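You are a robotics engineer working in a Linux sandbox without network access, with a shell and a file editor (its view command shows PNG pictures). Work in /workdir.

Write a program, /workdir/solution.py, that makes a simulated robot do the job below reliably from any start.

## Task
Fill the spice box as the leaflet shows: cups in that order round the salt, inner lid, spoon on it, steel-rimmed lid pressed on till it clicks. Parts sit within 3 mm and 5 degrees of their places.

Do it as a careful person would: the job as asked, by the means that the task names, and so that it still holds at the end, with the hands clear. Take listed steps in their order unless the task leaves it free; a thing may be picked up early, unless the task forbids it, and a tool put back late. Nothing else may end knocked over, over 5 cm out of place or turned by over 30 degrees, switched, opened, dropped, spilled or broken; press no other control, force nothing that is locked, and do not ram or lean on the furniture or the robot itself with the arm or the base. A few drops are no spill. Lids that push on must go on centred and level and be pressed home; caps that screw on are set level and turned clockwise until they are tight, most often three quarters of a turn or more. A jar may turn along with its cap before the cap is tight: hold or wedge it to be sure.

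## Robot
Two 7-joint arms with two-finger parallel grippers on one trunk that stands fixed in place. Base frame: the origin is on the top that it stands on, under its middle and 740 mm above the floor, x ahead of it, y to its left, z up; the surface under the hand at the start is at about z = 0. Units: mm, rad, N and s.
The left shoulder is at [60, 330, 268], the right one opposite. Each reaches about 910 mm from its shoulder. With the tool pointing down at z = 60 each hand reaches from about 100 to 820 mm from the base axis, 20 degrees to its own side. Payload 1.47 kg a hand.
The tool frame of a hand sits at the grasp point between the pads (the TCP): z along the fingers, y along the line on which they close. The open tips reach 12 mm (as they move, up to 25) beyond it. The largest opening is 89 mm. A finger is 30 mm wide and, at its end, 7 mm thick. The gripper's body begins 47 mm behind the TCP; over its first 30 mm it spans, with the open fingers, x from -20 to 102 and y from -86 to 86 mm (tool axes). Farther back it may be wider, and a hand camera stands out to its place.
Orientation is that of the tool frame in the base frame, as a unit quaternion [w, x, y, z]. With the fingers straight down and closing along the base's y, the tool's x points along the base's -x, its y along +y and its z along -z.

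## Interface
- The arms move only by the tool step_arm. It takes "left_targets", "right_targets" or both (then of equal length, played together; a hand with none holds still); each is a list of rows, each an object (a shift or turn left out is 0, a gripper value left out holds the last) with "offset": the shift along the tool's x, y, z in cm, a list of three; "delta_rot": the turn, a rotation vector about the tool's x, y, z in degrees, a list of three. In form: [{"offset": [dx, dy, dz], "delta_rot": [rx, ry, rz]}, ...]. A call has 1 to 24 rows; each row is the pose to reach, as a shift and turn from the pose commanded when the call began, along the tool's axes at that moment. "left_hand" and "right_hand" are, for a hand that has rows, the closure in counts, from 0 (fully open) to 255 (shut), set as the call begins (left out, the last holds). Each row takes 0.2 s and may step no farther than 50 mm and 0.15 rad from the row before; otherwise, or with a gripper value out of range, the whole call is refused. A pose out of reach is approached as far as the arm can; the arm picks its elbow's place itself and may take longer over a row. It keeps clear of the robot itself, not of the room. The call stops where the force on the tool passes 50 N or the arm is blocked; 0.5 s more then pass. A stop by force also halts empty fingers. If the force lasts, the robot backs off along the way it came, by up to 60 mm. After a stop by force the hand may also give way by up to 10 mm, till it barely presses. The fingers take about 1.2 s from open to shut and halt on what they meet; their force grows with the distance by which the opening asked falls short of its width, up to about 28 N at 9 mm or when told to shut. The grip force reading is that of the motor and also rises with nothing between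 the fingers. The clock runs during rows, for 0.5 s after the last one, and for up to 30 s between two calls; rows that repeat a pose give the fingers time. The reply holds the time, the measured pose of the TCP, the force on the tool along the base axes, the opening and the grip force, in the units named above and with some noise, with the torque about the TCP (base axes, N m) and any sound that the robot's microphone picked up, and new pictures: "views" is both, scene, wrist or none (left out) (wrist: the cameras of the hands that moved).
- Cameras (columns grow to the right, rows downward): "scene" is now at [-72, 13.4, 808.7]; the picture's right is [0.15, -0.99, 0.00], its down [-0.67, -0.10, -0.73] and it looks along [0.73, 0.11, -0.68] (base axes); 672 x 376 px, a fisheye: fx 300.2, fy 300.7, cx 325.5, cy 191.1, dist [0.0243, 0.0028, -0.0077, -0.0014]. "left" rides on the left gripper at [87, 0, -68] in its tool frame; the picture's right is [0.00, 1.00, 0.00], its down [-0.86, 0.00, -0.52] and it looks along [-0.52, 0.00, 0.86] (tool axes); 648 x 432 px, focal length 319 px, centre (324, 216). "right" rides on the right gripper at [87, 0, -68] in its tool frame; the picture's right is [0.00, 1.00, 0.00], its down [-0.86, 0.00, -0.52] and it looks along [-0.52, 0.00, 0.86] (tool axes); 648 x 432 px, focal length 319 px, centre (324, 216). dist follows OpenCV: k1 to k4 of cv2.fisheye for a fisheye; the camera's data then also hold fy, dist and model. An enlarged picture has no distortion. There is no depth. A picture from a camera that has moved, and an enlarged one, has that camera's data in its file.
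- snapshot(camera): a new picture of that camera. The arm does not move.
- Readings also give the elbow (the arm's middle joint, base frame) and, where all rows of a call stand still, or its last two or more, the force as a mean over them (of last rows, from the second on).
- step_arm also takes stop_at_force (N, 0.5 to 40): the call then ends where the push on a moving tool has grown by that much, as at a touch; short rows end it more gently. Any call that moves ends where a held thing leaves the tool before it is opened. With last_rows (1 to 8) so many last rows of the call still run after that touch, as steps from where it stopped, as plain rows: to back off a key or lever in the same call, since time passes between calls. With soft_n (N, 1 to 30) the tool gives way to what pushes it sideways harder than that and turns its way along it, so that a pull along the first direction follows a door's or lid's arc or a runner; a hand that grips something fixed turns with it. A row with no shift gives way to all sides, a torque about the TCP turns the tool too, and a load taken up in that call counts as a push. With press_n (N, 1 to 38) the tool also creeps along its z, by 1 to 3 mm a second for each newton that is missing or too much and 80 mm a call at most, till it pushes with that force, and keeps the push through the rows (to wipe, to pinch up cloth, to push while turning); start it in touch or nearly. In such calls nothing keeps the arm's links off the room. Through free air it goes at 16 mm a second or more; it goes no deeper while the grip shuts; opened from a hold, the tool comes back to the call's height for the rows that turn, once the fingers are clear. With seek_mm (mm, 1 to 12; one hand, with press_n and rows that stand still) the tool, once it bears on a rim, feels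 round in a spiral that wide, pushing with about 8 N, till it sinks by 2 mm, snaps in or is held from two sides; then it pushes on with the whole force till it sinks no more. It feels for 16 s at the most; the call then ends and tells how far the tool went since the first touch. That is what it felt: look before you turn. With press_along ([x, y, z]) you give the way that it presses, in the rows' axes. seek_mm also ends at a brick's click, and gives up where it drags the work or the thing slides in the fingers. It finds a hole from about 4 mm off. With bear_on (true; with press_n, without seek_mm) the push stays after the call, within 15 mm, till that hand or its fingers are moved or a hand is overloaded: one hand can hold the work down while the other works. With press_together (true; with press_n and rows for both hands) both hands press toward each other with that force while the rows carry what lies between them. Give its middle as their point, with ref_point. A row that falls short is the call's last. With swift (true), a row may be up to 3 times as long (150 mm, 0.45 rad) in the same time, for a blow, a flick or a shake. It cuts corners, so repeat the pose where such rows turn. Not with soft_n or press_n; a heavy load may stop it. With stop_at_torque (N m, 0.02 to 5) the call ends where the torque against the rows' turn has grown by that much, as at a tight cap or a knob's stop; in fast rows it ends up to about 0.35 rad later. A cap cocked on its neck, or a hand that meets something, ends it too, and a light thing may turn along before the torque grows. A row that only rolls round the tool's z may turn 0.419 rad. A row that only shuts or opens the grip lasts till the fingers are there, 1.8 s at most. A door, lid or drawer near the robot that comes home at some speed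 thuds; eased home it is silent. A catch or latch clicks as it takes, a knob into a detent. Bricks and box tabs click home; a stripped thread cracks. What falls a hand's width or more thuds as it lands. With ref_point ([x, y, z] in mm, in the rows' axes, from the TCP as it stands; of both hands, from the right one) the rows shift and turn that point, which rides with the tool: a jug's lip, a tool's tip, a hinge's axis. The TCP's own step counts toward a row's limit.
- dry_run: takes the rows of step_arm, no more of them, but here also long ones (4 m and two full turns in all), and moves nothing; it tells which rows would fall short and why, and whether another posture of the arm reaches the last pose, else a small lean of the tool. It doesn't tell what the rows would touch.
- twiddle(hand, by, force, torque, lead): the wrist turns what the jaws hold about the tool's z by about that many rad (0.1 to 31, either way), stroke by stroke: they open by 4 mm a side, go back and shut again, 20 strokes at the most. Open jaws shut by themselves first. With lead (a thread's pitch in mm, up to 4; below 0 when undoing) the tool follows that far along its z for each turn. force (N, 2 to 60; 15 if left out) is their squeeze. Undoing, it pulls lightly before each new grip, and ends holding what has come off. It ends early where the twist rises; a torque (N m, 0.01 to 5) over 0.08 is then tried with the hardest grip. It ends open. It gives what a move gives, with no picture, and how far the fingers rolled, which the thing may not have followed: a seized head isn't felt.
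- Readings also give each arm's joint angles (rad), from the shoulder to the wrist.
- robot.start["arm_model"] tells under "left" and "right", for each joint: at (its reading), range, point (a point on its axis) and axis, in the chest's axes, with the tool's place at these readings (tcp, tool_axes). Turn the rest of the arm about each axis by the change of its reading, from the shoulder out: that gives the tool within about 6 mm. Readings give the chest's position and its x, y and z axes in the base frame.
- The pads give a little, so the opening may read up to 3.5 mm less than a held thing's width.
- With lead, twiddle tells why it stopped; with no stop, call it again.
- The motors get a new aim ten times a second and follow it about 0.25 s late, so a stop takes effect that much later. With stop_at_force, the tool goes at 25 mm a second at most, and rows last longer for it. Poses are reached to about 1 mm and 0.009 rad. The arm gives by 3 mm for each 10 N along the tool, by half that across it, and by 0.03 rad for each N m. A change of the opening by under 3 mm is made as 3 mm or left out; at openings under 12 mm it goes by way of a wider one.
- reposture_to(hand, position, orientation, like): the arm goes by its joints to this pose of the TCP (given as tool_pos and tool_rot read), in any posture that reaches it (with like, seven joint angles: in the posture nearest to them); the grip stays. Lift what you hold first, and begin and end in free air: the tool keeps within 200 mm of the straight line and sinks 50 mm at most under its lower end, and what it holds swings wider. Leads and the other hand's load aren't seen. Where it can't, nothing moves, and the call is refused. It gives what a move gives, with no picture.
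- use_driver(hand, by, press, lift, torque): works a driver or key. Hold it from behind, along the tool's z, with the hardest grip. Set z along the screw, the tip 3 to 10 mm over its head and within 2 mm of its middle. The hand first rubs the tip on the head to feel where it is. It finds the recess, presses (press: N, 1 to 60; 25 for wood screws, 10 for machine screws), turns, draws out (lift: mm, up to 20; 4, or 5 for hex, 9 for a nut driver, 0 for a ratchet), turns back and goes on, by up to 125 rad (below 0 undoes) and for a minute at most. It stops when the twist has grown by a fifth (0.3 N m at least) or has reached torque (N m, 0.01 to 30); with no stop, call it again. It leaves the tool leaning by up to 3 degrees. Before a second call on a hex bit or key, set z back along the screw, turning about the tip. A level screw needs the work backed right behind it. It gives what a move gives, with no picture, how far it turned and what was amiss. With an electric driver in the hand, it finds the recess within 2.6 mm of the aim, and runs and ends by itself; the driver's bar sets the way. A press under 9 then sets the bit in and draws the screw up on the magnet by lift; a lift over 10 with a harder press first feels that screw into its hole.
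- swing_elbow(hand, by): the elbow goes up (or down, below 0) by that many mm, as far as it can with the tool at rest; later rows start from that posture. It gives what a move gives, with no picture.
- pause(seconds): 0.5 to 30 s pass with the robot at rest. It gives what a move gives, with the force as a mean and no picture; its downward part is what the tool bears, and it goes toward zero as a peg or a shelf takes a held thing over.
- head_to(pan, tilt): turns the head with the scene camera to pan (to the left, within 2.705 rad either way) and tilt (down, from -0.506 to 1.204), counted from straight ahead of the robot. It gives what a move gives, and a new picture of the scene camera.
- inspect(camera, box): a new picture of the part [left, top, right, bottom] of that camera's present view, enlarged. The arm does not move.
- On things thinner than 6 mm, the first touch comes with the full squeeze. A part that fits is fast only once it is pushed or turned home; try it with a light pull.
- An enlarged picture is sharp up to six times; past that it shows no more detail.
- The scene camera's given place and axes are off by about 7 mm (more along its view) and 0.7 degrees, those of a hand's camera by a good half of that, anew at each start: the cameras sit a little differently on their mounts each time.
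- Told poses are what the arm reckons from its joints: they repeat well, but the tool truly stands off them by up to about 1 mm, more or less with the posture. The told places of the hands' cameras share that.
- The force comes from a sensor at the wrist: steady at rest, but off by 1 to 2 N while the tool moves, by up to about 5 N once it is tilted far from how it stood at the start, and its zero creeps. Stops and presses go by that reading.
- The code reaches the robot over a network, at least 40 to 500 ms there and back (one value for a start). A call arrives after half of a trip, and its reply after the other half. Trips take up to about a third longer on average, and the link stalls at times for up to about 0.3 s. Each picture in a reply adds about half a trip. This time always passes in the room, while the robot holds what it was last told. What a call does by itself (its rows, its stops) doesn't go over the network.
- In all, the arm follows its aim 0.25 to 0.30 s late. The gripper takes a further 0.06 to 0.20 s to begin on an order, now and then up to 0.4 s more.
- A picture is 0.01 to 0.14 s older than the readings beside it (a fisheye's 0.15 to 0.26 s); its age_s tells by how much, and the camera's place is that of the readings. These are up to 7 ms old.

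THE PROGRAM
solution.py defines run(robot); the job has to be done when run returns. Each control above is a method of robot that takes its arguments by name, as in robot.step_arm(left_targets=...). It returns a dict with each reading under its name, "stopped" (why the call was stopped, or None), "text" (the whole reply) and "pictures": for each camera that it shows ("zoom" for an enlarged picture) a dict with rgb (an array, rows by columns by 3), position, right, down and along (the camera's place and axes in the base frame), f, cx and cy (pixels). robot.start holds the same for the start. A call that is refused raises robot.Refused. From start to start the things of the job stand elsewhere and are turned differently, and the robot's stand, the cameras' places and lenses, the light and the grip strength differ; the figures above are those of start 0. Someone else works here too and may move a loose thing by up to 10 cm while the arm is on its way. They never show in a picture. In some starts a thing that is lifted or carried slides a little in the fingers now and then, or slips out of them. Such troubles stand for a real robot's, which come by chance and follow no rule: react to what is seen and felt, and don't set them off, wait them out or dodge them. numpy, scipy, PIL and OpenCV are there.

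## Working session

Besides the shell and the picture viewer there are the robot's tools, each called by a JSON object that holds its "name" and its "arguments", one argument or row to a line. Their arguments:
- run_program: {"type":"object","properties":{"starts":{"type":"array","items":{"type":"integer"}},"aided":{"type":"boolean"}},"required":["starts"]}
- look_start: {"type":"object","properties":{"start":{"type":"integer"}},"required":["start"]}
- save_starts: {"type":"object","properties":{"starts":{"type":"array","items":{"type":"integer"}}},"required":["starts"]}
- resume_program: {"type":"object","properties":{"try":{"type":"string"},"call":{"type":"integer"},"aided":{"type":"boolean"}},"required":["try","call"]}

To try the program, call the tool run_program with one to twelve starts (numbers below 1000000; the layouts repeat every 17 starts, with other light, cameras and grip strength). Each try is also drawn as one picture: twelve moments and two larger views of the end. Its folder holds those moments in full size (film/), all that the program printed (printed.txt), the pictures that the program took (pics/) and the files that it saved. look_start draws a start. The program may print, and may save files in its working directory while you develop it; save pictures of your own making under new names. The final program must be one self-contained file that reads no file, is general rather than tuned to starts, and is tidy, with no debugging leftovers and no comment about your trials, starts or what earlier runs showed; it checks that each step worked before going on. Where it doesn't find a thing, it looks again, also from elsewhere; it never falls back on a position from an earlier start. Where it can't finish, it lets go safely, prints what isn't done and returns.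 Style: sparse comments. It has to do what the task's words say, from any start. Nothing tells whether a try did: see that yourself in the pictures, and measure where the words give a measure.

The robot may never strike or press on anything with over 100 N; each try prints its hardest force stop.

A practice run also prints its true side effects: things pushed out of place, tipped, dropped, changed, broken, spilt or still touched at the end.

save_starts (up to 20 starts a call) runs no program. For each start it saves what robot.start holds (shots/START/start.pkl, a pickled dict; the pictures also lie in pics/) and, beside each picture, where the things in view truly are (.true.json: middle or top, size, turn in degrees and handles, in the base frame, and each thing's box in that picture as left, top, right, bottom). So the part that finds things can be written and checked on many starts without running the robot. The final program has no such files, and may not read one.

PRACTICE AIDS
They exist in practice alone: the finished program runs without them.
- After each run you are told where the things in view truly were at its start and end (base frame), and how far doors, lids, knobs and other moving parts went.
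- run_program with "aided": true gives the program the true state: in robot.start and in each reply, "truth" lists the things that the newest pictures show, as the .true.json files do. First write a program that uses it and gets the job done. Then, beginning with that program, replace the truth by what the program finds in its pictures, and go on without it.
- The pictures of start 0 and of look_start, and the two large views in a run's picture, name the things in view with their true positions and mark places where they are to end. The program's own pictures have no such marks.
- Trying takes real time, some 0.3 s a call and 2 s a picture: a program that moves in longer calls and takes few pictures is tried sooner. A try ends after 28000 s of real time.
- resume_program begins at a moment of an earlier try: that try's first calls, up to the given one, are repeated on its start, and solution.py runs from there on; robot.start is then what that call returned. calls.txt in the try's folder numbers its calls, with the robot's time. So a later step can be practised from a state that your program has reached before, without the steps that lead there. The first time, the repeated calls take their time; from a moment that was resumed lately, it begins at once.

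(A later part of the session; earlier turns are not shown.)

```bash
cd /workdir && cat src/f_hand.py src/g_room.py src/h_plan.py
```

```text
# ---------------------------------------------------------------- hands

def finger_solids(opening):
    """Corners of the fingers and their links, in the tool's frame."""
    tip, gap = tip_reach(opening), opening / 2
    finger = [[x, gap + y, z] for x in (-16, 16) for y, z in ((-1, tip + 1), (8, tip + 1), (15, tip - 12), (15, tip - 42), (-1, tip - 42))]
    link = [[x, y, z] for x in (-15, 15) for y, z in ((gap - 2, tip - 36), (gap + 26, tip - 36), (gap + 42, -50), (10, -55))]
    return [np.array(solid) * [1, side, 1] for solid in (finger, link) for side in (1, -1)]


class Hand:
    def __init__(self, robot, name):
        self.robot, self.name = robot, name
        start = robot.start
        self.kin = Kinematics(start['arm_model'][name], np.array(start['chest position']), start['chest axes'])
        self.mount = np.zeros(6)
        self.read(start)

    def read(self, reply):
        w, x, y, z = reply[self.name + '_tool_rot']
        self.pose = frame(reply[self.name + '_tool_pos'], Rotation.from_quat([x, y, z, w]).as_matrix())
        self.q = np.array(reply[self.name + '_joint angles'])
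        self.width = reply[self.name + '_grip_width']
        self.reply = reply
        return reply

    def rows(self, poses):
        local = np.linalg.inv(self.pose) @ poses
        return {self.name + '_targets': [{'offset': (p[:3, 3] / 10).tolist(), 'delta_rot': turn_of(p[:3, :3]).tolist()}
                                         for p in local]}

    def reaches(self, poses):
        return 'fall short' not in self.robot.dry_run(**self.rows(poses))['text']

    def follow(self, poses, step=45.0, opening=None, **options):
        """Goes through the poses in straight lines; gives the reason if it was stopped."""
        dense, last = [], self.pose
        for pose in poses:
            shift, spin = pose[:3, 3] - last[:3, 3], turn_of(pose[:3, :3] @ last[:3, :3].T)
            count = int(max(np.linalg.norm(shift) / step, np.linalg.norm(spin) / 7.5)) + 1
            dense += [frame(last[:3, 3] + t * shift, turn(t * spin) @ last[:3, :3]) for t in np.arange(1, count + 1) / count]
            last = pose
        if opening is not None:
            options[self.name + '_hand'] = int(np.clip((88.7 - opening) / 0.349, 0, 255))
        for part in np.array_split(np.array(dense), (len(dense) + 21) // 22):
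            if self.read(self.robot.step_arm(**self.rows(part), **options))['stopped']:
                return self.reply['stopped']

    def grip(self, opening):
        self.follow([self.pose], opening=opening)

    def jump(self, pose, like):
        x, y, z, w = Rotation.from_matrix(pose[:3, :3]).as_quat().tolist()
        self.read(self.robot.reposture_to(hand=self.name, position=pose[:3, 3].tolist(), orientation=[w, x, y, z],
                                          like=like.tolist()))

    def view(self, picture):
        return View(picture, self.mount, [apply(self.pose, solid) for solid in finger_solids(self.width)])

    def look(self):
        return self.view(self.robot.snapshot(camera=self.name)['pictures'][self.name])

    def zoom(self, view, point, radius):
        half = np.clip(radius * view.scale(point), view.size[1] / 12, view.size[1] / 2) * view.size / view.size[1]
        middle = np.clip(view.project(point), half, view.size - half)
        box = np.rint(np.r_[middle - half, middle + half]).astype(int).tolist()
        return self.view(self.robot.inspect(camera=self.name, box=box)['pictures']['zoom'])


# ---------------------------------------------------------------- the table

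def tool_outline(opening):
    """Points on the fingers, the gripper's body, its camera and the wrist."""
    finger = finger_solids(opening)
    body = [[x, side * y, z] for side in (1, -1) for x, y, z in
            ((102, 22, -52), (102, 22, -85), (60, 30, -50), (-38, 30, -100), (0, 50, -130), (-50, 0, -200), (50, 0, -200),
             (0, 50, -220), (0, opening / 2 + 8, tip_reach(opening) + 1))]
    return np.vstack(finger + [body])


class Room:
    """Where things stand. Until the leaflet is found, all the air that it could fill counts as taken."""

    def __init__(self, shoulders):
        self.fixed = [[*shoulder[:2], COLUMN, 330] for shoulder in shoulders] + [[0, 0, MAST, 900]]
        self.box = self.leaflet = None
        self.parts, self.free = [], np.zeros((0, 3))

    def map_out(self, views):
        """Finds the leaflet's front edge and the bare parts of the board."""
        plans = [Plan(view, 5, TABLE_MIDDLE, TABLE_HALF, 4.0) for view in views]
        seen = np.maximum(sum(plan.clear for plan in plans), 1)
        pale = sum((2 * plan.pale - 1) * plan.clear for plan in plans) / seen
        blue = sum((plan.rgb[..., 2] > 1.25 * plan.rgb[..., 0]) * plan.clear for plan in plans) / seen
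        offsets = 4.0 * np.stack(np.meshgrid(*[np.arange(-70, 71)] * 2, [0]), -1)[:, :, 0]
        found = []
        for angle in range(-30, 31, 3):
            deep, wide = offsets @ heading(angle), abs(offsets @ heading(angle + 90))
            kernel = (abs(deep) < 30) * (wide < 260) * np.where((deep > 0) & (wide < LEAFLET_HALF), 1.0, -1.0)
            score = cv2.filter2D(pale, -1, kernel / abs(kernel).sum(), borderType=cv2.BORDER_CONSTANT)
            found.append(plans[0].best(score) + (angle,))
        value, at, angle = max(found, key=lambda f: f[0])
        print('leaflet', round(value, 2), at, angle)  #DBG
        if value > 0.4:
            self.leaflet = frame(at * [1, 1, 0], turn(angle * UP))
        bare = cv2.distanceTransform((blue > 0.8).astype(np.uint8), cv2.DIST_L2, 3) * 4 > 45
        self.free = plans[0].grid[::5, ::5][bare[::5, ::5]] * [1, 1, 0] + BOARD * UP

    def leaflet_gap(self, points):
        if self.leaflet is None:
            return points[..., 2] - LEAFLET_HEIGHT
        deep, wide, high = np.moveaxis(apply(np.linalg.inv(self.leaflet), points), -1, 0)
        face = (high * LEAFLET_DEPTH - deep * LEAFLET_HEIGHT) / np.hypot(LEAFLET_DEPTH, LEAFLET_HEIGHT)
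        return np.max([face, abs(wide) - LEAFLET_HALF - 10, high - LEAFLET_HEIGHT], 0) - 5

    def gap(self, points, without=None, floor=0.0):
        """The least distance from each set of points to anything but one part."""
        posts = self.fixed + [post for part in self.parts if part is not without for post in part.posts()]
        gaps = [self.leaflet_gap(points), 3 * (points[..., 2] - floor)]
        if self.box is not None:
            posts = posts + [[*self.box[:2], BOX_RADIUS, self.box[2] + TRAY]]
            out = flat(points - self.box[:3])
            gaps.append(np.max([BOX_INSIDE - out, out - BOX_RADIUS - 3, points[..., 2] - self.box[2] - BOX_HEIGHT], 0))
        gaps += [np.maximum(flat(points - [x, y, 0]) - radius, points[..., 2] - top) for x, y, radius, top in posts]
        return np.min(gaps, 0).min(-1)

    def free_spots(self, part):
        """A few bare places near a part, with room all round."""
        room = self.gap(self.free[:, None] + UP, part, -1e3) if len(self.free) else np.zeros(0)
        spots = self.free[room > 0]
        posts = np.array(self.fixed + [[*self.box[:2], BOX_RADIUS, 0]]
                         + [post for other in self.parts if other is not part for post in other.posts()])
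        room = (flat(spots[:, None] - posts[:, :3]) - posts[:, 2]).min(1)
        chosen = []
        for k in np.argsort(flat(spots - part.pos) / 8 - np.minimum(room, 85)):
            if room[k] > 45 and all(flat(spots[k] - other) > 60 for other in chosen):
                chosen.append(spots[k])
        return chosen[:5]


# ---------------------------------------------------------------- planning

Move = namedtuple('Move', 'cost hand posture hover grasp path place setting')
CARRY = 80.0  # height of a carried part's underside


def over(setting, place, part):
    """The tool pose above a setting from which the part is lowered."""
    return shifted(setting, (CARRY - apply(place, part.outline())[..., 2].min(-1))[..., None] * UP)


def holds(room, hands, part):
    """Ways to take a part, as (cost, hand, posture, hover, grasp), the easiest of each arm and wrist posture."""
    grips, costs = part.grips()
    grasps = part.pose @ grips
    lean = between(grasps[:, :3, 2], -UP)
    hovers = backed(grasps, np.maximum(HOVER - grasps[:, 2, 3], 90) / np.cos(np.radians(np.minimum(lean, 60))))
    outline = tool_outline(part.width + 20)
    gap = np.min([room.gap(apply(poses, outline), part) for poses in (grasps, backed(grasps, 20), backed(grasps, 50), hovers)], 0)
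    keep = (gap > 2) & (lean < 56)
    costs = (costs + lean / 30 + np.clip(1 - gap / 16, 0, 1) * 4)[keep]
    grasps, hovers = grasps[keep], hovers[keep]
    for hand, flipped in itertools.product(hands, (False, True)):
        if not keep.any() or flat(part.pos - hand.kin.shoulder) > (260 if flipped else 850):
            continue
        crowded = any(flat(part.pos - other.kin.shoulder) < 185 for other in hands if other is not hand)
        low, down = hand.kin.postures(grasps, flipped)
        high, up = hand.kin.solve(hovers, low)
        cost = costs + hand.kin.strain(low) + hand.kin.strain(high) / 2 + flat(part.pos - hand.kin.shoulder) / 500 + 15 * crowded
        yield hand, [(cost[k], high[k], hovers[k], grasps[k]) for k in np.argsort(cost) if down[k] and up[k]]


def moves(room, hand, options, part, settings):
    """All whole moves that follow from some ways to take a part; settings(grip) lists (cost, place, tool pose)."""
    rows = [(cost + extra, posture, hover, grasp, place, setting, long_way)
            for cost, posture, hover, grasp in options
            for extra, place, setting in settings(np.linalg.inv(part.pose) @ grasp) for long_way in (0, 1)]
    if not rows:
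        return []
    cost, postures, hovers, grasps, places, ends, long_way = map(np.array, zip(*rows))
    lowest = apply(part.pose, part.outline())[:, 2].min()
    lifted = backed(grasps, max(CARRY - lowest, 25) / -grasps[:, 2, 2])
    paths = np.concatenate([lifted[:, None], hand.kin.arcs(lifted, over(ends, places, part), long_way)], 1)
    q, alive, worst = postures.copy(), np.arange(len(rows)), np.zeros(len(rows))
    for poses in [*paths.swapaxes(0, 1), ends]:
        q[alive], ok = hand.kin.solve(poses[alive], q[alive], 12)
        alive = alive[ok]
        if not len(alive):
            return []
        worst[alive] = np.maximum(worst[alive], hand.kin.strain(q[alive]))
    cost += worst + hand.kin.strain(q) / 2 + abs(q - postures)[:, 6] / 6
    found = []
    for k in alive[np.argsort(cost[alive])][:40]:
        held = np.vstack([tool_outline(part.width), apply(np.linalg.inv(grasps[k]) @ part.pose, part.outline())])
        if room.gap(apply(paths[k], held), part).min() > 4:
            found.append(Move(cost[k], hand, postures[k], hovers[k], grasps[k], paths[k], places[k], ends[k]))
    return found
```

```bash
cd /workdir && cat src/i_job.py
```

```text
# ---------------------------------------------------------------- the job

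def mismatch(cup):
    """How unlike each spice a cup's filling looks."""
    looks = np.array([look for _, look in SPICES.values()])
    return (((cup.colour - looks) / [0.05, 0.05, 0.3, 0.25]) ** 2).sum(1) + 50 * (cup.big != (np.arange(9) == 0))


class Job:
    def __init__(self, robot):
        self.robot = robot
        self.hands = [Hand(robot, 'left'), Hand(robot, 'right')]
        self.room = Room([hand.kin.shoulder for hand in self.hands])
        self.cups, self.others = [], [InnerLid(), Spoon(), OuterLid()]
        self.placed = []
        self.busy = list(self.hands)
        self.holding = None
        self.clicked = False

    # ------------------------------------------------------------ getting about

    def rise(self, hand, height=HOVER):
        if hand.pose[2, 3] < height - 10:
            hand.follow([backed(hand.pose, (height - hand.pose[2, 3]) / max(-hand.pose[2, 2], 0.6))])

    def swing(self, hand, pose, posture):
        """One move by the joints, if its way is clear."""
        _, _, tcp, rot = hand.kin.forward(np.linspace(hand.q, posture, 25))
        gaps = self.room.gap(apply(frame(tcp, rot), tool_outline(hand.width)))
        if gaps.min() < min(25, gaps[0] - 2, gaps[-1] - 2):
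            print('   swing not clear', gaps.round(0))  #DBG
            return False
        try:
            hand.jump(pose, posture)
        except self.robot.Refused as refusal:
            print('   refused', hand.name, pose[:3, 3].round(0), posture.round(1), str(refusal)[:60])  #DBG
            return False
        return np.linalg.norm(hand.pose - pose) < 6

    def travel(self, hand, pose, posture=None):
        """Brings an empty hand to a pose in free air, with the other arm out of the way."""
        if posture is None:
            (posture,), (ok,) = hand.kin.postures(pose[None])
            if not ok:
                return False
        for other in [other for other in self.busy if other is not hand]:
            self.park(other)
        self.busy = [hand]
        self.rise(hand)
        if self.swing(hand, pose, posture):
            return True
        for end in (hand.pose, pose):
            angle = np.clip(bearing(end[:3, 3] - hand.kin.shoulder), -45, 45)
            via = frame((hand.kin.shoulder + 300 * heading(angle)) * [1, 1, 0] + 330 * UP, tool_frame(angle))
            if self.swing(hand, via, hand.kin.postures(via[None])[0][0]) and self.swing(hand, pose, posture):
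                return True
        return False

    def park(self, hand):
        side = np.sign(hand.kin.shoulder[1])
        self.busy = [hand]
        self.travel(hand, frame([250, side * 500, 330], tool_frame(side * 45)))
        self.busy = []

    def look_down(self, hand, eye, side, pitch=CAMERA_PITCH):
        rot = tool_frame(side, pitch)
        return hand.look() if self.travel(hand, frame(eye - rot @ CAMERA, rot)) else None

    def nearest_hand(self, point):
        return min(self.hands, key=lambda hand: flat(point - hand.kin.shoulder))

    # ------------------------------------------------------------ finding things

    def overviews(self, stands):
        for hand, (x, y, side) in itertools.product(self.hands, stands):
            sense = np.sign(hand.kin.shoulder[1])
            view = self.look_down(hand, np.array([x, sense * y, 480]), sense * side)
            if view is not None:
                yield hand, view

    def note_cups(self, hand, view):
        for spot in Cup().spots(view):
            if any(flat(spot - view.onto(cup.pos, 25)) < 30 and cup.quality > 0.8 for cup in self.cups):
                continue
            close = hand.zoom(view, spot, 68)
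            cup = Cup().search(close, spot, 42)
            print('   spot', spot.round(0), cup.pos.round(0), round(cup.tilt), cup.big, round(cup.quality, 2))  #DBG
            same = [other for other in self.cups if flat(other.pos - cup.pos) < 35]
            if cup.quality > max([cup.enough] + [other.quality for other in same]):
                if not cup.lying:
                    cup.measure_colour(close)
                self.cups = [other for other in self.cups if other not in same] + [cup]

    def calibrate(self, hand):
        for offset in (0, 25):
            middle = self.room.box[:3] * [1, 1, 0]
            ahead, views = bearing(middle - hand.kin.shoulder) + offset, []
            for side, pitch, out, height in ((-120, 5, 90, 265), (0, 0, 150, 215), (120, 5, 90, 265), (40, 25, 40, 330)):
                views.append(self.look_down(hand, middle + out * heading(ahead + side) + height * UP, ahead + side, pitch))
            quality, box = calibrate([view for view in views if view is not None], self.room.box)
            print('calibrate', hand.name, round(quality, 2), box.round(2), hand.mount.round(2))  #DBG
            if quality > 0.5:
                self.room.box = box
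                return
            hand.mount[:] = 0
            view = self.look_down(hand, middle + 450 * UP, ahead, 20)
            quality, box = find_box(view, levels=LEVELS) if view else (0, None)
            if quality > 0.55:
                self.room.box = box
        raise Trouble('the box could not be measured')

    def survey(self):
        for hand in self.hands:
            self.rise(hand, 330)
        room, views, measured = self.room, [], False
        for stands in (((350, 220, -90), (350, 340, 90)), ((330, 80, -30), (300, 430, 0), (400, 200, 60)),
                       ((280, 150, -130), (420, 420, -60), (280, 400, 130))):
            for hand, view in self.overviews(stands):
                views.append(view)
                self.note_cups(hand, view)
                if room.box is None:
                    quality, box = find_box(view, levels=(-8, 0, 8))
                    room.box = box if quality > 0.6 else None
            room.map_out(views)
            if room.box is None or room.leaflet is None:
                continue
            if not measured:
                for hand in self.hands[::-1]:
                    self.calibrate(hand)
                measured = True
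            for part in self.others:
                found = [part.search(view, spot, 20) for view in views for spot in part.spots(view) if self.on_table(spot)]
                best = max(found, key=lambda f: f.quality, default=part)
                part.pose, part.quality = best.pose, best.quality
                print(part.name, best.quality, best.pose is not None and best.pos.round(0))  #DBG
            self.cups = sorted((cup for cup in self.cups if self.on_table(cup.pos)), key=lambda cup: -cup.quality)[:9]
            if len(self.cups) == 9 and all(part.quality > 0.65 for part in self.others):
                break
        if not measured:
            raise Trouble('the box or the leaflet was not found')
        room.parts = self.cups + [part for part in self.others if part.quality > part.enough]

    def on_table(self, point):
        return flat(point - self.room.box[:3]) > BOX_RADIUS and self.room.leaflet_gap(point[None] * [1, 1, 0] + 25 * UP)[0] > 0

    def name_cups(self):
        known = [cup for cup in self.cups if cup.colour is not None]
        costs = np.array([mismatch(cup) for cup in known]).reshape(-1, 9)
        for row, column in zip(*linear_sum_assignment(costs)):
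            known[row].name = list(SPICES)[column]
            print('  ', known[row].name, known[row].pos.round(0), round(known[row].tilt), np.sort(costs[row])[:2].round(0), costs[row, column].round(0))  #DBG

    def recognise(self, hand, view, part, spot, within):
        """Takes over the part's pose if it shows near a spot."""
        if not view.shows(spot[None])[0]:
            return False
        close = view if isinstance(part, Lid) else hand.zoom(view, spot, part.radius + within + 10)
        boxed = flat(spot - self.room.box[:3]) < BOX_RADIUS
        seat = self.room.box[2] + SEAT + (0 if isinstance(part, Cup) else CUP_HEIGHT)
        found = part.search(close, spot, within, (seat, seat + 12) if boxed else (0, BOARD))
        print('   see', part.name, found.pos.round(1), round(found.tilt, 1), round(found.quality, 2))  #DBG
        if found.quality < part.enough:
            return False
        if isinstance(part, Cup):
            if not found.lying:
                found.measure_colour(close)
                print('      colour', found.colour.round(2), np.sort(mismatch(found))[:2].round(0))  #DBG
            if found.lying or part.name is None:
                if any(flat(found.pos - other.pos) < 25 for other in self.cups if other is not part):
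                    return False
            elif list(SPICES)[mismatch(found).argmin()] != part.name:
                return False
            part.colour = found.colour
        part.pose, part.quality, part.view = found.pose, found.quality, close
        return True

    def spot_in(self, hand, view, part, radius):
        spots = sorted(part.spots(view), key=lambda spot: flat(spot - part.pos))
        return any(self.recognise(hand, view, part, spot, 32) for spot in spots if flat(spot - part.pos) < radius)

    def locate(self, hand, part):
        """Finds a part again: where it was, then nearby, then from above, then anywhere."""
        view = hand.look()
        if self.recognise(hand, view, part, part.pos, 20) or self.spot_in(hand, view, part, 150):
            return
        hand = self.nearest_hand(part.pos)
        out = part.pos - hand.kin.shoulder
        for side in (0, 70, -70):
            eye = (hand.kin.shoulder + np.clip(flat(out) + 70, 300, 560) * heading(bearing(out))) * [1, 1, 0] + 400 * UP
            view = self.look_down(hand, eye, bearing(out) + side, 20)
            if view and (self.recognise(hand, view, part, part.pos, 32) or self.spot_in(hand, view, part, 350)):
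                return
        for hand, view in self.overviews(((350, 220, -90), (350, 340, 90))):
            if self.spot_in(hand, view, part, 2000):
                return
        raise Trouble(f'the {part.name or "cup"} was not found again')

    def confirm(self, hand, part):
        """Looks whether a part that was just let go sits in its place, and else where it is."""
        part.pose = self.home(part)
        view = hand.look()
        found = part.fitted([hand.zoom(view, part.pos, part.radius + 15) if not isinstance(part, Lid) else view], SEATED)
        print('   confirm', (found.pos - part.pos).round(1), round(found.tilt, 1), round(found.quality, 2))  #DBG
        if found.quality < 0.85 * part.enough or not self.is_home(found):
            self.locate(hand, part)

    def see_box(self, view):
        filled = [SPICES[part.name][0] for part in self.placed if isinstance(part, Cup)]
        quality, box = fit_box(view, self.room.box, filled)
        if quality < 0.45:
            quality, box = find_box(view, filled, self.room.box)
        print('   box', round(quality, 2), box is not None and box.round(2))  #DBG
        if quality >= 0.45:
            self.room.box = box
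            for part in self.placed:
                part.pose = self.home(part)
        return quality >= 0.45

    # ------------------------------------------------------------ where things go

    def home(self, part):
        box = self.room.box
        level = SEAT + CUP_HEIGHT
        if isinstance(part, Cup):
            return frame(wells(box)[SPICES[part.name][0]] + (level - CUP_HEIGHT / 2 - TRAY) * UP)
        if isinstance(part, Spoon):
            angle = box[3] + 45 * SPOON_WELL
            return frame(box[:3] + SPOON_OFFSET * heading(angle) + (level + LID_SHEET) * UP, turn((angle + 90) * UP))
        return frame(box[:3] + (level if isinstance(part, InnerLid) else LID_SEAT) * UP)

    def is_home(self, part):
        if part.name is None or isinstance(part, OuterLid) and not self.clicked:
            return False
        off = np.linalg.inv(self.home(part)) @ part.pose
        askew = isinstance(part, Spoon) and abs(bearing(off[:3, 0])) > 4
        return flat(off[:3, 3]) < 3 and abs(off[2, 3]) < 4.5 and part.tilt < 6 and not askew

    def gap_below(self, part, setting):
        """How far above its seat a cup has to be let go for the fingertips to stay clear of its neighbours."""
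        if not isinstance(part, Cup):
            return 0.0
        well = SPICES[part.name][0]
        crowded = well < 8 and any(SPICES[cup.name][0] in ((well + 1) % 8, (well - 1) % 8) for cup in self.placed)
        floor = self.room.box[2] + (SEAT + CUP_HEIGHT if crowded else TRAY) + 0.5
        return max(0.0, floor - apply(setting, tool_outline(part.width))[:, 2].min())

    def settings_at_home(self, part, grip):
        place = self.home(part)
        tool, out = place @ grip, bearing(place[:3, 3] - self.room.box[:3])
        if isinstance(part, Spoon):
            sides = [(0, side_of(tool))]
        elif isinstance(part, Cup) and not part.big:
            sides = [(way / 120 + abs(off) / 30, out + way + off) for way in (0, 180) for off in (0, -12, 12)]
        else:
            sides = [(0, side) for side in range(0, 360, 30)]
        for cost, side in sides:
            setting = turned(tool, place[:3, 3], side - side_of(tool))
            gap = self.gap_below(part, setting)
            if gap < 14 and between(setting[:3, 2], -UP) < 26:
                yield cost + gap / 3, place, setting

    def settings_aside(self, part, grip, spots, upright):
        for rank, spot in enumerate(spots):
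            place = frame(spot + CUP_HEIGHT / 2 * UP) if upright else frame(spot + (part.radius - 2) * UP, part.pose[:3, :3])
            tool = place @ grip
            settings = turned(tool, spot, np.arange(0, 360, 45))
            outline = tool_outline(part.width + 20)
            gaps = np.minimum(*(self.room.gap(apply(poses, outline), part, BOARD) for poses in (settings, backed(settings, 50))))
            outward = spot - self.nearest_hand(spot).kin.shoulder
            for setting in settings[gaps > 12]:
                place = setting @ np.linalg.inv(grip)
                yield rank / 3 + (0 if upright else abs(wrap(bearing(place[:3, 2]) - bearing(outward))) / 60), place, setting

    def plans(self, part):
        """Moves to the part's place, and moves that stand a cup on a bare spot or at least bring it there; best first."""
        options = list(holds(self.room, self.hands, part))
        goals = [(True, 0, 40, lambda grip: self.settings_at_home(part, grip))] if part.name and not part.lying else []
        if isinstance(part, Cup):
            spots = self.room.free_spots(part)
            goals.append((False, 5 + 8 * part.detours, 14, lambda grip: self.settings_aside(part, grip, spots, True)))
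            if part.lying:
                goals.append((False, 10 + 16 * part.detours, 10, lambda grip: self.settings_aside(part, grip, spots, False)))
        found = [(move.cost + extra, final, move) for final, extra, count, settings in goals
                 for hand, some in options for move in moves(self.room, hand, some[:count], part, settings)]
        return [(final, move) for _, final, move in sorted(found, key=lambda plan: plan[0])]

    # ------------------------------------------------------------ moving things

    def approach(self, part):
        """Brings a hand over the part, with a move that the arm can carry through."""
        failed = []
        for final, move in self.plans(part):
            hand = move.hand
            alike = [abs(move.posture - other.posture) for other in failed if other.hand is hand]
            if len(failed) > 11 or any(a.max() < 0.1 for a in alike) or sum(a[:6].max() < 0.3 for a in alike) > 1:
                continue
            print(' plan', part.name, final, hand.name, round(move.cost, 1), 'side', round(float(side_of(move.grasp))), 'lean', round(between(move.grasp[:3, 2], -UP)), move.posture.round(1))  #DBG
            if self.travel(hand, move.hover, move.posture):
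                if hand.reaches([backed(move.grasp, 40), move.grasp, *move.path, move.setting]):
                    return final, move
                print('   out of reach', self.robot.dry_run(**hand.rows([backed(move.grasp, 40), move.grasp, *move.path, move.setting]))['text'][:300])  #DBG
            failed.append(move)
        raise Trouble(f'no way to take the {part.name or "cup"}')

    def take(self, part, move, planned):
        """Looks once more from close by, shuts the fingers on the part and gives the grip in the part's frame."""
        hand = move.hand
        hand.follow([backed(self.follow_up(move.grasp, planned, part), 45)], opening=part.width + 36)
        view = hand.look()
        close = view if isinstance(part, Lid) else hand.zoom(view, part.pos, part.radius + 15)
        found = part.fitted([part.view, close], UPRIGHT if part.tilt < 2 and not isinstance(part, Spoon) else FREE)
        print('   near', found.pos.round(1), round(found.tilt, 1), round(found.quality, 2))  #DBG
        if found.quality < 0.8 * part.enough:
            raise Trouble(f'the {part.name or "cup"} is not where it was')
        part.pose = found.pose
        grasp = self.follow_up(move.grasp, planned, part)
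        hand.follow([backed(grasp, 32)], opening=part.width + 20)
        if hand.follow([grasp], step=5, stop_at_force=4) and np.linalg.norm(hand.pose[:3, 3] - grasp[:3, 3]) > 5:
            raise Trouble('the fingers met something')
        hand.grip(0)
        print('   grip', hand.width, (np.linalg.inv(grasp) @ hand.pose)[:3, 3].round(1))  #DBG
        if abs(hand.width - part.width + 1) > 3.5:
            raise Trouble(f'the fingers missed the {part.name or "cup"}')
        self.holding = hand, part
        return np.linalg.inv(part.pose) @ hand.pose

    @staticmethod
    def follow_up(grasp, planned, part):
        """A grasp moved along with the part, whose turn about its own axis doesn't count if it is round."""
        rot = part.pose[:3, :3] @ planned[:3, :3].T
        if not isinstance(part, Spoon):
            rot = turn(between(planned[:3, 2], part.pose[:3, 2]) * unit(np.cross(planned[:3, 2], part.pose[:3, 2])))
        return frame(part.pos, rot) @ shifted(grasp, -planned[:3, 3])

    def check_hold(self, hand, part, grip, stopped):
        part.pose = hand.pose @ np.linalg.inv(grip)
        if hand.width < part.width - 5 or stopped and 'left' in stopped.split(':')[-1]:
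            self.holding = None
            part.pose = shifted(part.pose, (25 - part.pos[2]) * UP)
            raise Trouble(f'the {part.name or "cup"} slipped out of the fingers')

    def see_grip(self, hand, view, part):
        """How the part sits in the fingers now."""
        found = part.fitted([view], part.play, 4, hand.pose[:3, :3])
        change = np.linalg.inv(hand.pose) @ found.pose - np.linalg.inv(hand.pose) @ part.pose  #DBG
        print('   in hand', change[:3, 3].round(1), round(between(found.pose[:3, 2], part.pose[:3, 2]), 1), round(found.quality, 2))  #DBG
        if found.quality > 0.8 * part.enough:
            part.pose = found.pose
        view.hide(apply(part.pose, part.outline()) if isinstance(part, (Cup, Spoon)) else np.zeros((0, 3)))
        return np.linalg.inv(part.pose) @ hand.pose

    def set_down(self, part, move, grip, final):
        hand = move.hand
        for _ in range(3):
            view = hand.look()
            grip = self.see_grip(hand, view, part)
            if final:
                self.see_box(view)
            place = self.home(part) if final else move.place
            if not final and part.lying:
                place = frame(place[:3, 3], part.pose[:3, :3])
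            setting = place @ grip
            if not isinstance(part, Spoon):
                setting = turned(setting, place[:3, 3], wrap(side_of(move.setting) - side_of(setting)))
            above = over(setting, place, part)
            if flat(above[:3, 3] - hand.pose[:3, 3]) > 12:
                self.check_hold(hand, part, grip, hand.follow([above]))
                continue
            gap = self.gap_below(part, setting) if final else 0.0
            entry = shifted(setting, (gap + part.entry) * UP)
            self.check_hold(hand, part, grip, hand.follow([above, entry]))
            self.check_hold(hand, part, grip, hand.follow([entry]))
            stopped = hand.follow([shifted(setting, (gap or -3) * UP)], step=2.5, stop_at_force=3)
            self.check_hold(hand, part, grip, stopped)
            short = hand.pose[2, 3] - setting[2, 3] - gap
            print('   down', round(short, 1), round(gap, 1), bool(stopped), (hand.pose - setting)[:2, 3].round(1), hand.reply[hand.name + '_wrist_force'])  #DBG
            if short < (2.5 if gap else 4):
                return
            self.check_hold(hand, part, grip, hand.follow([above]))
        raise Trouble(f'the {part.name or "cup"} does not go into its place')

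    def press_home(self, hand):
        heard = hand.reply['text']
        for force in (15, 25, 36):
            if 'snap' not in heard and 'click' not in heard:
                heard = hand.read(self.robot.step_arm(**hand.rows([hand.pose] * 8), press_n=force))['text']
                print('   press', force, hand.pose[:3, 3].round(1), hand.reply[hand.name + '_wrist_force'], 'snap' in heard)  #DBG
        self.clicked = 'snap' in heard or 'click' in heard

    def let_go(self, hand, width):
        hand.grip(width + 12)
        self.holding = None
        hand.follow([backed(hand.pose, 40)])
        hand.follow([backed(hand.pose, max(HOVER + 15 - hand.pose[2, 3], 0) / max(-hand.pose[2, 2], 0.6))], opening=89)

    def shift(self, part):
        """One attempt to bring a part to its place, or to a spot from which that is easier."""
        for _ in range(5):
            final, move = self.approach(part)
            planned = part.pose
            self.locate(move.hand, part)
            if self.is_home(part):
                return
            change = np.linalg.inv(move.grasp) @ self.follow_up(move.grasp, planned, part)
            still = np.linalg.norm(move.hand.pose - move.hover) < 6
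            if still and np.linalg.norm(change[:3, 3]) < 16 and np.linalg.norm(turn_of(change[:3, :3])) < 8:
                break
        else:
            raise Trouble(f'the {part.name or "cup"} could not be lined up')
        hand = move.hand
        grip = self.take(part, move, planned)
        self.check_hold(hand, part, grip, hand.follow([backed(hand.pose, 20)], step=10))
        self.check_hold(hand, part, grip, hand.follow(move.path, step=35))
        self.set_down(part, move, grip, final)
        if isinstance(part, OuterLid):
            self.press_home(hand)
        self.let_go(hand, part.width)
        if final:
            self.confirm(hand, part)
        else:
            part.detours += 1
            self.locate(hand, part)

    def recover(self):
        """Sets down what is still held and lifts the hands."""
        if self.holding:
            hand, part = self.holding
            hand.follow([shifted(hand.pose, (25 - hand.pose[2, 3]) * UP)], step=5, stop_at_force=3)
            self.let_go(hand, part.width)
        for hand in self.busy:
            if hand.width < 85 or hand.pose[2, 3] < HOVER - 10:
                self.let_go(hand, max(hand.width - 6, 0))

    def work_on(self, part, done):
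        for _ in range(6):
            if done():
                return
            try:
                self.shift(part)
            except Trouble as trouble:
                print('Trying again:', trouble)
                self.recover()
        if not done():
            raise Trouble(f'the {part.name or "cup"} could not be placed')

    def fill(self):
        self.survey()
        self.name_cups()
        for cup in self.cups:
            self.work_on(cup, lambda: cup.colour is not None)
        self.name_cups()
        parts = {part.name: part for part in self.room.parts}
        for name in self.steps():
            if name not in parts:
                raise Trouble(f'the {name} was not found')
            self.work_on(parts[name], lambda: self.is_home(parts[name]))
            self.placed.append(parts[name])
            print('DONE', name, self.busy[0].reply['t'], (parts[name].pos - self.home(parts[name])[:3, 3]).round(1))  #DBG

    def steps(self):
        return list(SPICES) + [part.name for part in self.others]


def run(robot):
    job = Job(robot)
    try:
        job.fill()
    except (Trouble, robot.Refused) as trouble:
        print(f'Stopped, because {trouble}. Not done:', ', '.join(job.steps()[len(job.placed):]))
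    job.recover()
    for hand in list(job.busy):
        job.park(hand)
```

```bash
cd /workdir && cat dbg/rec.py build.sh pl.sh lg.py t16.py t10.py t11.py ed.py viz.py
```

```text
# ---- development recorder
import sys, pickle, traceback
_LOG, _TRUTH = [], {}
class _Spy:
    def __init__(self, robot):
        self._r = robot
    def __getattr__(self, name):
        f = getattr(self._r, name)
        if name in ('start', 'Refused'):
            return f
        def call(**kw):
            r = f(**kw)
            if r.get('truth') is not None:
                tr = r['truth']
                _TRUTH['now'] = {t['name']: t for t in (tr if isinstance(tr, list) else tr.get('things', []))}
            if r.get('stopped') and 'as much as was asked' not in r['stopped']:
                print('   STOP', r['stopped'][:200])
            for line in r['text'].split('\n'):
                if line.startswith('heard'):
                    print('   ', line)
            return r
        return call
_view = Hand.view
def _spy_view(self, picture):
    f, names, part = sys._getframe(1), [], None
    while f is not None and f.f_code.co_name != 'run':
        names.append(f.f_code.co_name)
        if part is None and isinstance(f.f_locals.get('part'), Part):
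            part = f.f_locals['part']
        f = f.f_back
    pic = {k: v for k, v in picture.items() if k != 'rgb'}
    pic['png'] = cv2.imencode('.png', picture['rgb'], [cv2.IMWRITE_PNG_COMPRESSION, 1])[1]
    _LOG.append(dict(stack=names, pic=pic, hand=self.name, pose=self.pose, width=self.width, mount=self.mount.copy(), truth=_TRUTH.get('now'),
                     part=part and dict(kind=type(part).__name__, name=part.name, pose=part.pose, big=getattr(part, 'big', None)),
                     box=_TRUTH['job'].room.box, placed=[p.name for p in _TRUTH['job'].placed], t=self.reply['t']))
    return _view(self, picture)
Hand.view = _spy_view
_init = Job.__init__
def _spy_init(self, robot):
    _TRUTH['job'] = self
    _init(self, robot)
Job.__init__ = _spy_init
_run = run
def run(robot):
    np.set_printoptions(suppress=True, linewidth=200)
    try:
        _run(_Spy(robot))
    except Exception:
        traceback.print_exc(file=sys.stdout)
    pickle.dump(_LOG, open('log.pkl', 'wb'))
    print(' ' * 3000)
#!/bin/bash
cd /workdir
if [ "$1" = final ]; then cat src/*.py | grep -v '#DBG' > solution.py; else cat src/*.py dbg/rec.py > solution.py; fi
wc -l solution.py
#!/bin/bash
# compact log of a run
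awk '{k=$0; if(k==prev){next} prev=k; print}' runs/$1/printed.txt | cut -c1-150
from viz import *
TN={'inner lid':'flat inner lid','spoon':'brass spice spoon','steel-rimmed lid':'deep window lid'}
def logs(pat):
    for f in sorted(glob.glob(f'/workdir/runs/{pat}/log.pkl')):
        yield f.split('/')[-2],pickle.load(open(f,'rb'))
def mkview(e):
    p=dict(e['pic']); p['rgb']=cv2.imdecode(p.pop('png'),1)
    return View(p,e['mount'],[apply(e['pose'],s) for s in finger_solids(e['width'])])
def mkpart(e):
    d=e['part']; p=Cup(d['big']) if d['kind']=='Cup' else globals()[d['kind']]()
    p.pose=d['pose']; p.name=d['name']; return p
def tr(e,name=None):
    name=name or e['part']['name']
    return (e['truth'] or {}).get(TN.get(name,f'{name} cup'))
from lg import *
import dev
A=[];ims=[]
for r,L in logs(sys.argv[1]):
    for e in L:
        if e['stack'][:2]==['look','set_down'] and e['part']['kind']=='Cup' and e['part']['name'] and tr(e):
            v=mkview(e); p=mkpart(e); t=tr(e); R=e['pose'][:3,:3]
            q0=p.rate(support(v,*p.edges(p.pose,v)))
            f=p.fitted([v],p.play,4,R)
            e0=(p.pos-t['centre'])@R; e1=(f.pos-t['centre'])@R
            A.append(np.r_[e0,e1,p.tilt-t['tilt'],f.tilt-t['tilt'],q0,f.quality,t['tilt']])
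            if abs(e1).max()>2.6 or abs(e0).max()>2.6 or t['tilt']>3:
                print(r,p.name[:5],'prior',e0.round(1),'fit',e1.round(1),'tilt',round(p.tilt,1),round(f.tilt,1),t['tilt'],round(q0,2),round(f.quality,2),e['width'])
                ims.append(draw(v,f)[100:388,108:540])
A=np.array(A);print(len(A),A.mean(0),A.std(0),sep='\n')
sheet(ims[:12],3,432)
from dev import *
import json
class R:
    Refused=RuntimeError
NAMES={'flat inner lid':InnerLid,'deep window lid':OuterLid,'brass spice spoon':Spoon}
def truth(s):
    T={}
    for c in ['scene','left','right']:
        for t in json.load(open(f'shots/{s}/pics/000_{c}.true.json'))['things']: T[t['name']]=t
    return T
def setup(s):
    r=R(); r.start=pickle.load(open(f'shots/{s}/start.pkl','rb')); j=Job(r); T=truth(s)
    b=T['round spice box']['centre']; j.room.box=np.array([b[0],b[1],12,0.]); l=T['spice box leaflet']['centre']; j.room.leaflet=frame([l[0]-96,l[1],0])
    by=T['blue work board']['centre'][1]
    j.room.free=np.array([[x,y,12] for x in range(245,500,20) for y in np.arange(by-385,by+385,20)],float)
    for n,t in T.items():
        c=np.array(t['centre'],float)
        if n in NAMES:
            p=[o for o in j.others if isinstance(o,NAMES[n])][0]; p.pose=frame([c[0],c[1],20 if 'spoon' in n else 12],turn(-90*UP))
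        elif 'cup' in n:
            p=Cup('salt' in n); p.name=n[:-4]; d=180 if c[0]<200 else 0 if c[0]>540 else 90*np.sign(c[1]-by)
            if t['tilt']>60: d=175 if c[1]>0 else -85
            p.pose=frame(c,turn(t['tilt']*heading(d+90))); j.cups.append(p)
    j.room.parts=j.cups+[o for o in j.others if o.pose is not None]
    return j
if __name__=='__main__':
  for s in map(int,sys.argv[1:]):
    j=setup(s); P={p.name:p for p in j.room.parts}
    for n in j.steps():
        if n not in P: print(s,n,'unknown'); continue
        t=time.time(); p=P[n]
        m=next(iter(j.plans(p)),None)
        r=min(flat(p.pos-h.kin.shoulder) for h in j.hands)
        if m is None: print(s,n,'NONE',p.pos,r)
        elif m[1].cost>6 or not m[0]:
            f,m=m; print(s,n[:6],f'r{r:.0f} t{p.tilt:.0f}',f,m.hand.name,round(m.cost,1),'side',round(float(wrap(side_of(m.grasp)-bearing(p.pos-m.hand.kin.shoulder)))),'lean',round(between(m.grasp[:3,2],-UP)),m.posture.round(1),round(time.time()-t,1))
        p.pose=j.home(p); j.placed.append(p)
from t10 import *
for a in sys.argv[1:]:
    s,n=a.split(':'); j=setup(int(s)); P={p.name:p for p in j.room.parts}
    for m in j.steps():
        if m.startswith(n): break
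        if m in P: P[m].pose=j.home(P[m]); j.placed.append(P[m])
    p=P[m]; print('=====',s,m,p.pos,round(p.tilt),p.pose[:3,2])
    grips,costs=p.grips(); grasps=p.pose@grips; lean=between(grasps[:,:3,2],-UP)
    print('leans<56',(lean<56).sum(),len(lean))
    if p.lying:
        for g,l in zip(grasps,lean):
            if l<56: print('   ',g[:3,3],g[:3,2],g[:3,0],round(l),j.room.gap(apply(g,tool_outline(p.width+20)),p).round(1))
    for hand,opts in holds(j.room,j.hands,p):
        print(hand.name,len(opts))
        for c,q,h,g in opts[:4]: print('   ',round(c,1),q.round(1),'side',round(float(wrap(side_of(g)-bearing(p.pos-hand.kin.shoulder)))),'lean',round(between(g[:3,2],-UP)),'vs cup',round(between(g[:3,2],-p.pose[:3,2])))
        mv=moves(j.room,hand,opts[:40],p,lambda g:j.settings_at_home(p,g))
        print('  direct',len(mv),[round(x.cost,1) for x in mv[:3]], 'settings',sum(len(list(j.settings_at_home(p,np.linalg.inv(p.pose)@o[3]))) for o in opts[:40]))
        sp=j.room.free_spots(p)
        mv=moves(j.room,hand,opts[:14],p,lambda g:j.settings_aside(p,g,sp,True))
        print('  aside',len(mv),[round(x.cost,1) for x in mv[:3]],len(sp),'settings',sum(len(list(j.settings_aside(p,np.linalg.inv(p.pose)@o[3],sp,True))) for o in opts[:14]))
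def sub(f,a,b):
    f='/workdir/src/'+f; s=open(f).read(); assert s.count(a)==1,(f,a,s.count(a)); open(f,'w').write(s.replace(a,b))
def cut(f,a,b,new):
    f='/workdir/src/'+f; s=open(f).read(); i=s.index(a); k=s.index(b,i) if b else len(s); open(f,'w').write(s[:i]+new+s[k:])
from dev import *
from util import load
def draw(view,part,im=None,S=1):
    im=np.ascontiguousarray((255*(view.rgb/255)**0.7).astype('u1')[...,::-1]) if im is None else im
    c,k,f=part.edges(part.pose,view); a,s=support(view,c,k,f)
    for uv,ok,si in zip(view.project(c[:,:3]),a,s):
        if si: cv2.circle(im,(int(uv[0]*16),int(uv[1]*16)),24,(0,255,0) if ok else (0,0,255),-1,cv2.LINE_AA,4)
    cv2.putText(im,f'{part.quality:.2f} t{part.tilt:.0f} z{part.pos[2]:.0f}',(5,25),0,.8,(0,255,255),2)
    return im
def sheet(ims,cols=4,w=324,f='/tmp/o.png'):
    ims=[cv2.resize(i,(w,w*2//3),interpolation=cv2.INTER_AREA) for i in ims]
    while len(ims)%cols: ims.append(ims[0]*0)
    cv2.imwrite(f,np.vstack([np.hstack(ims[i:i+cols]) for i in range(0,len(ims),cols)]))
```

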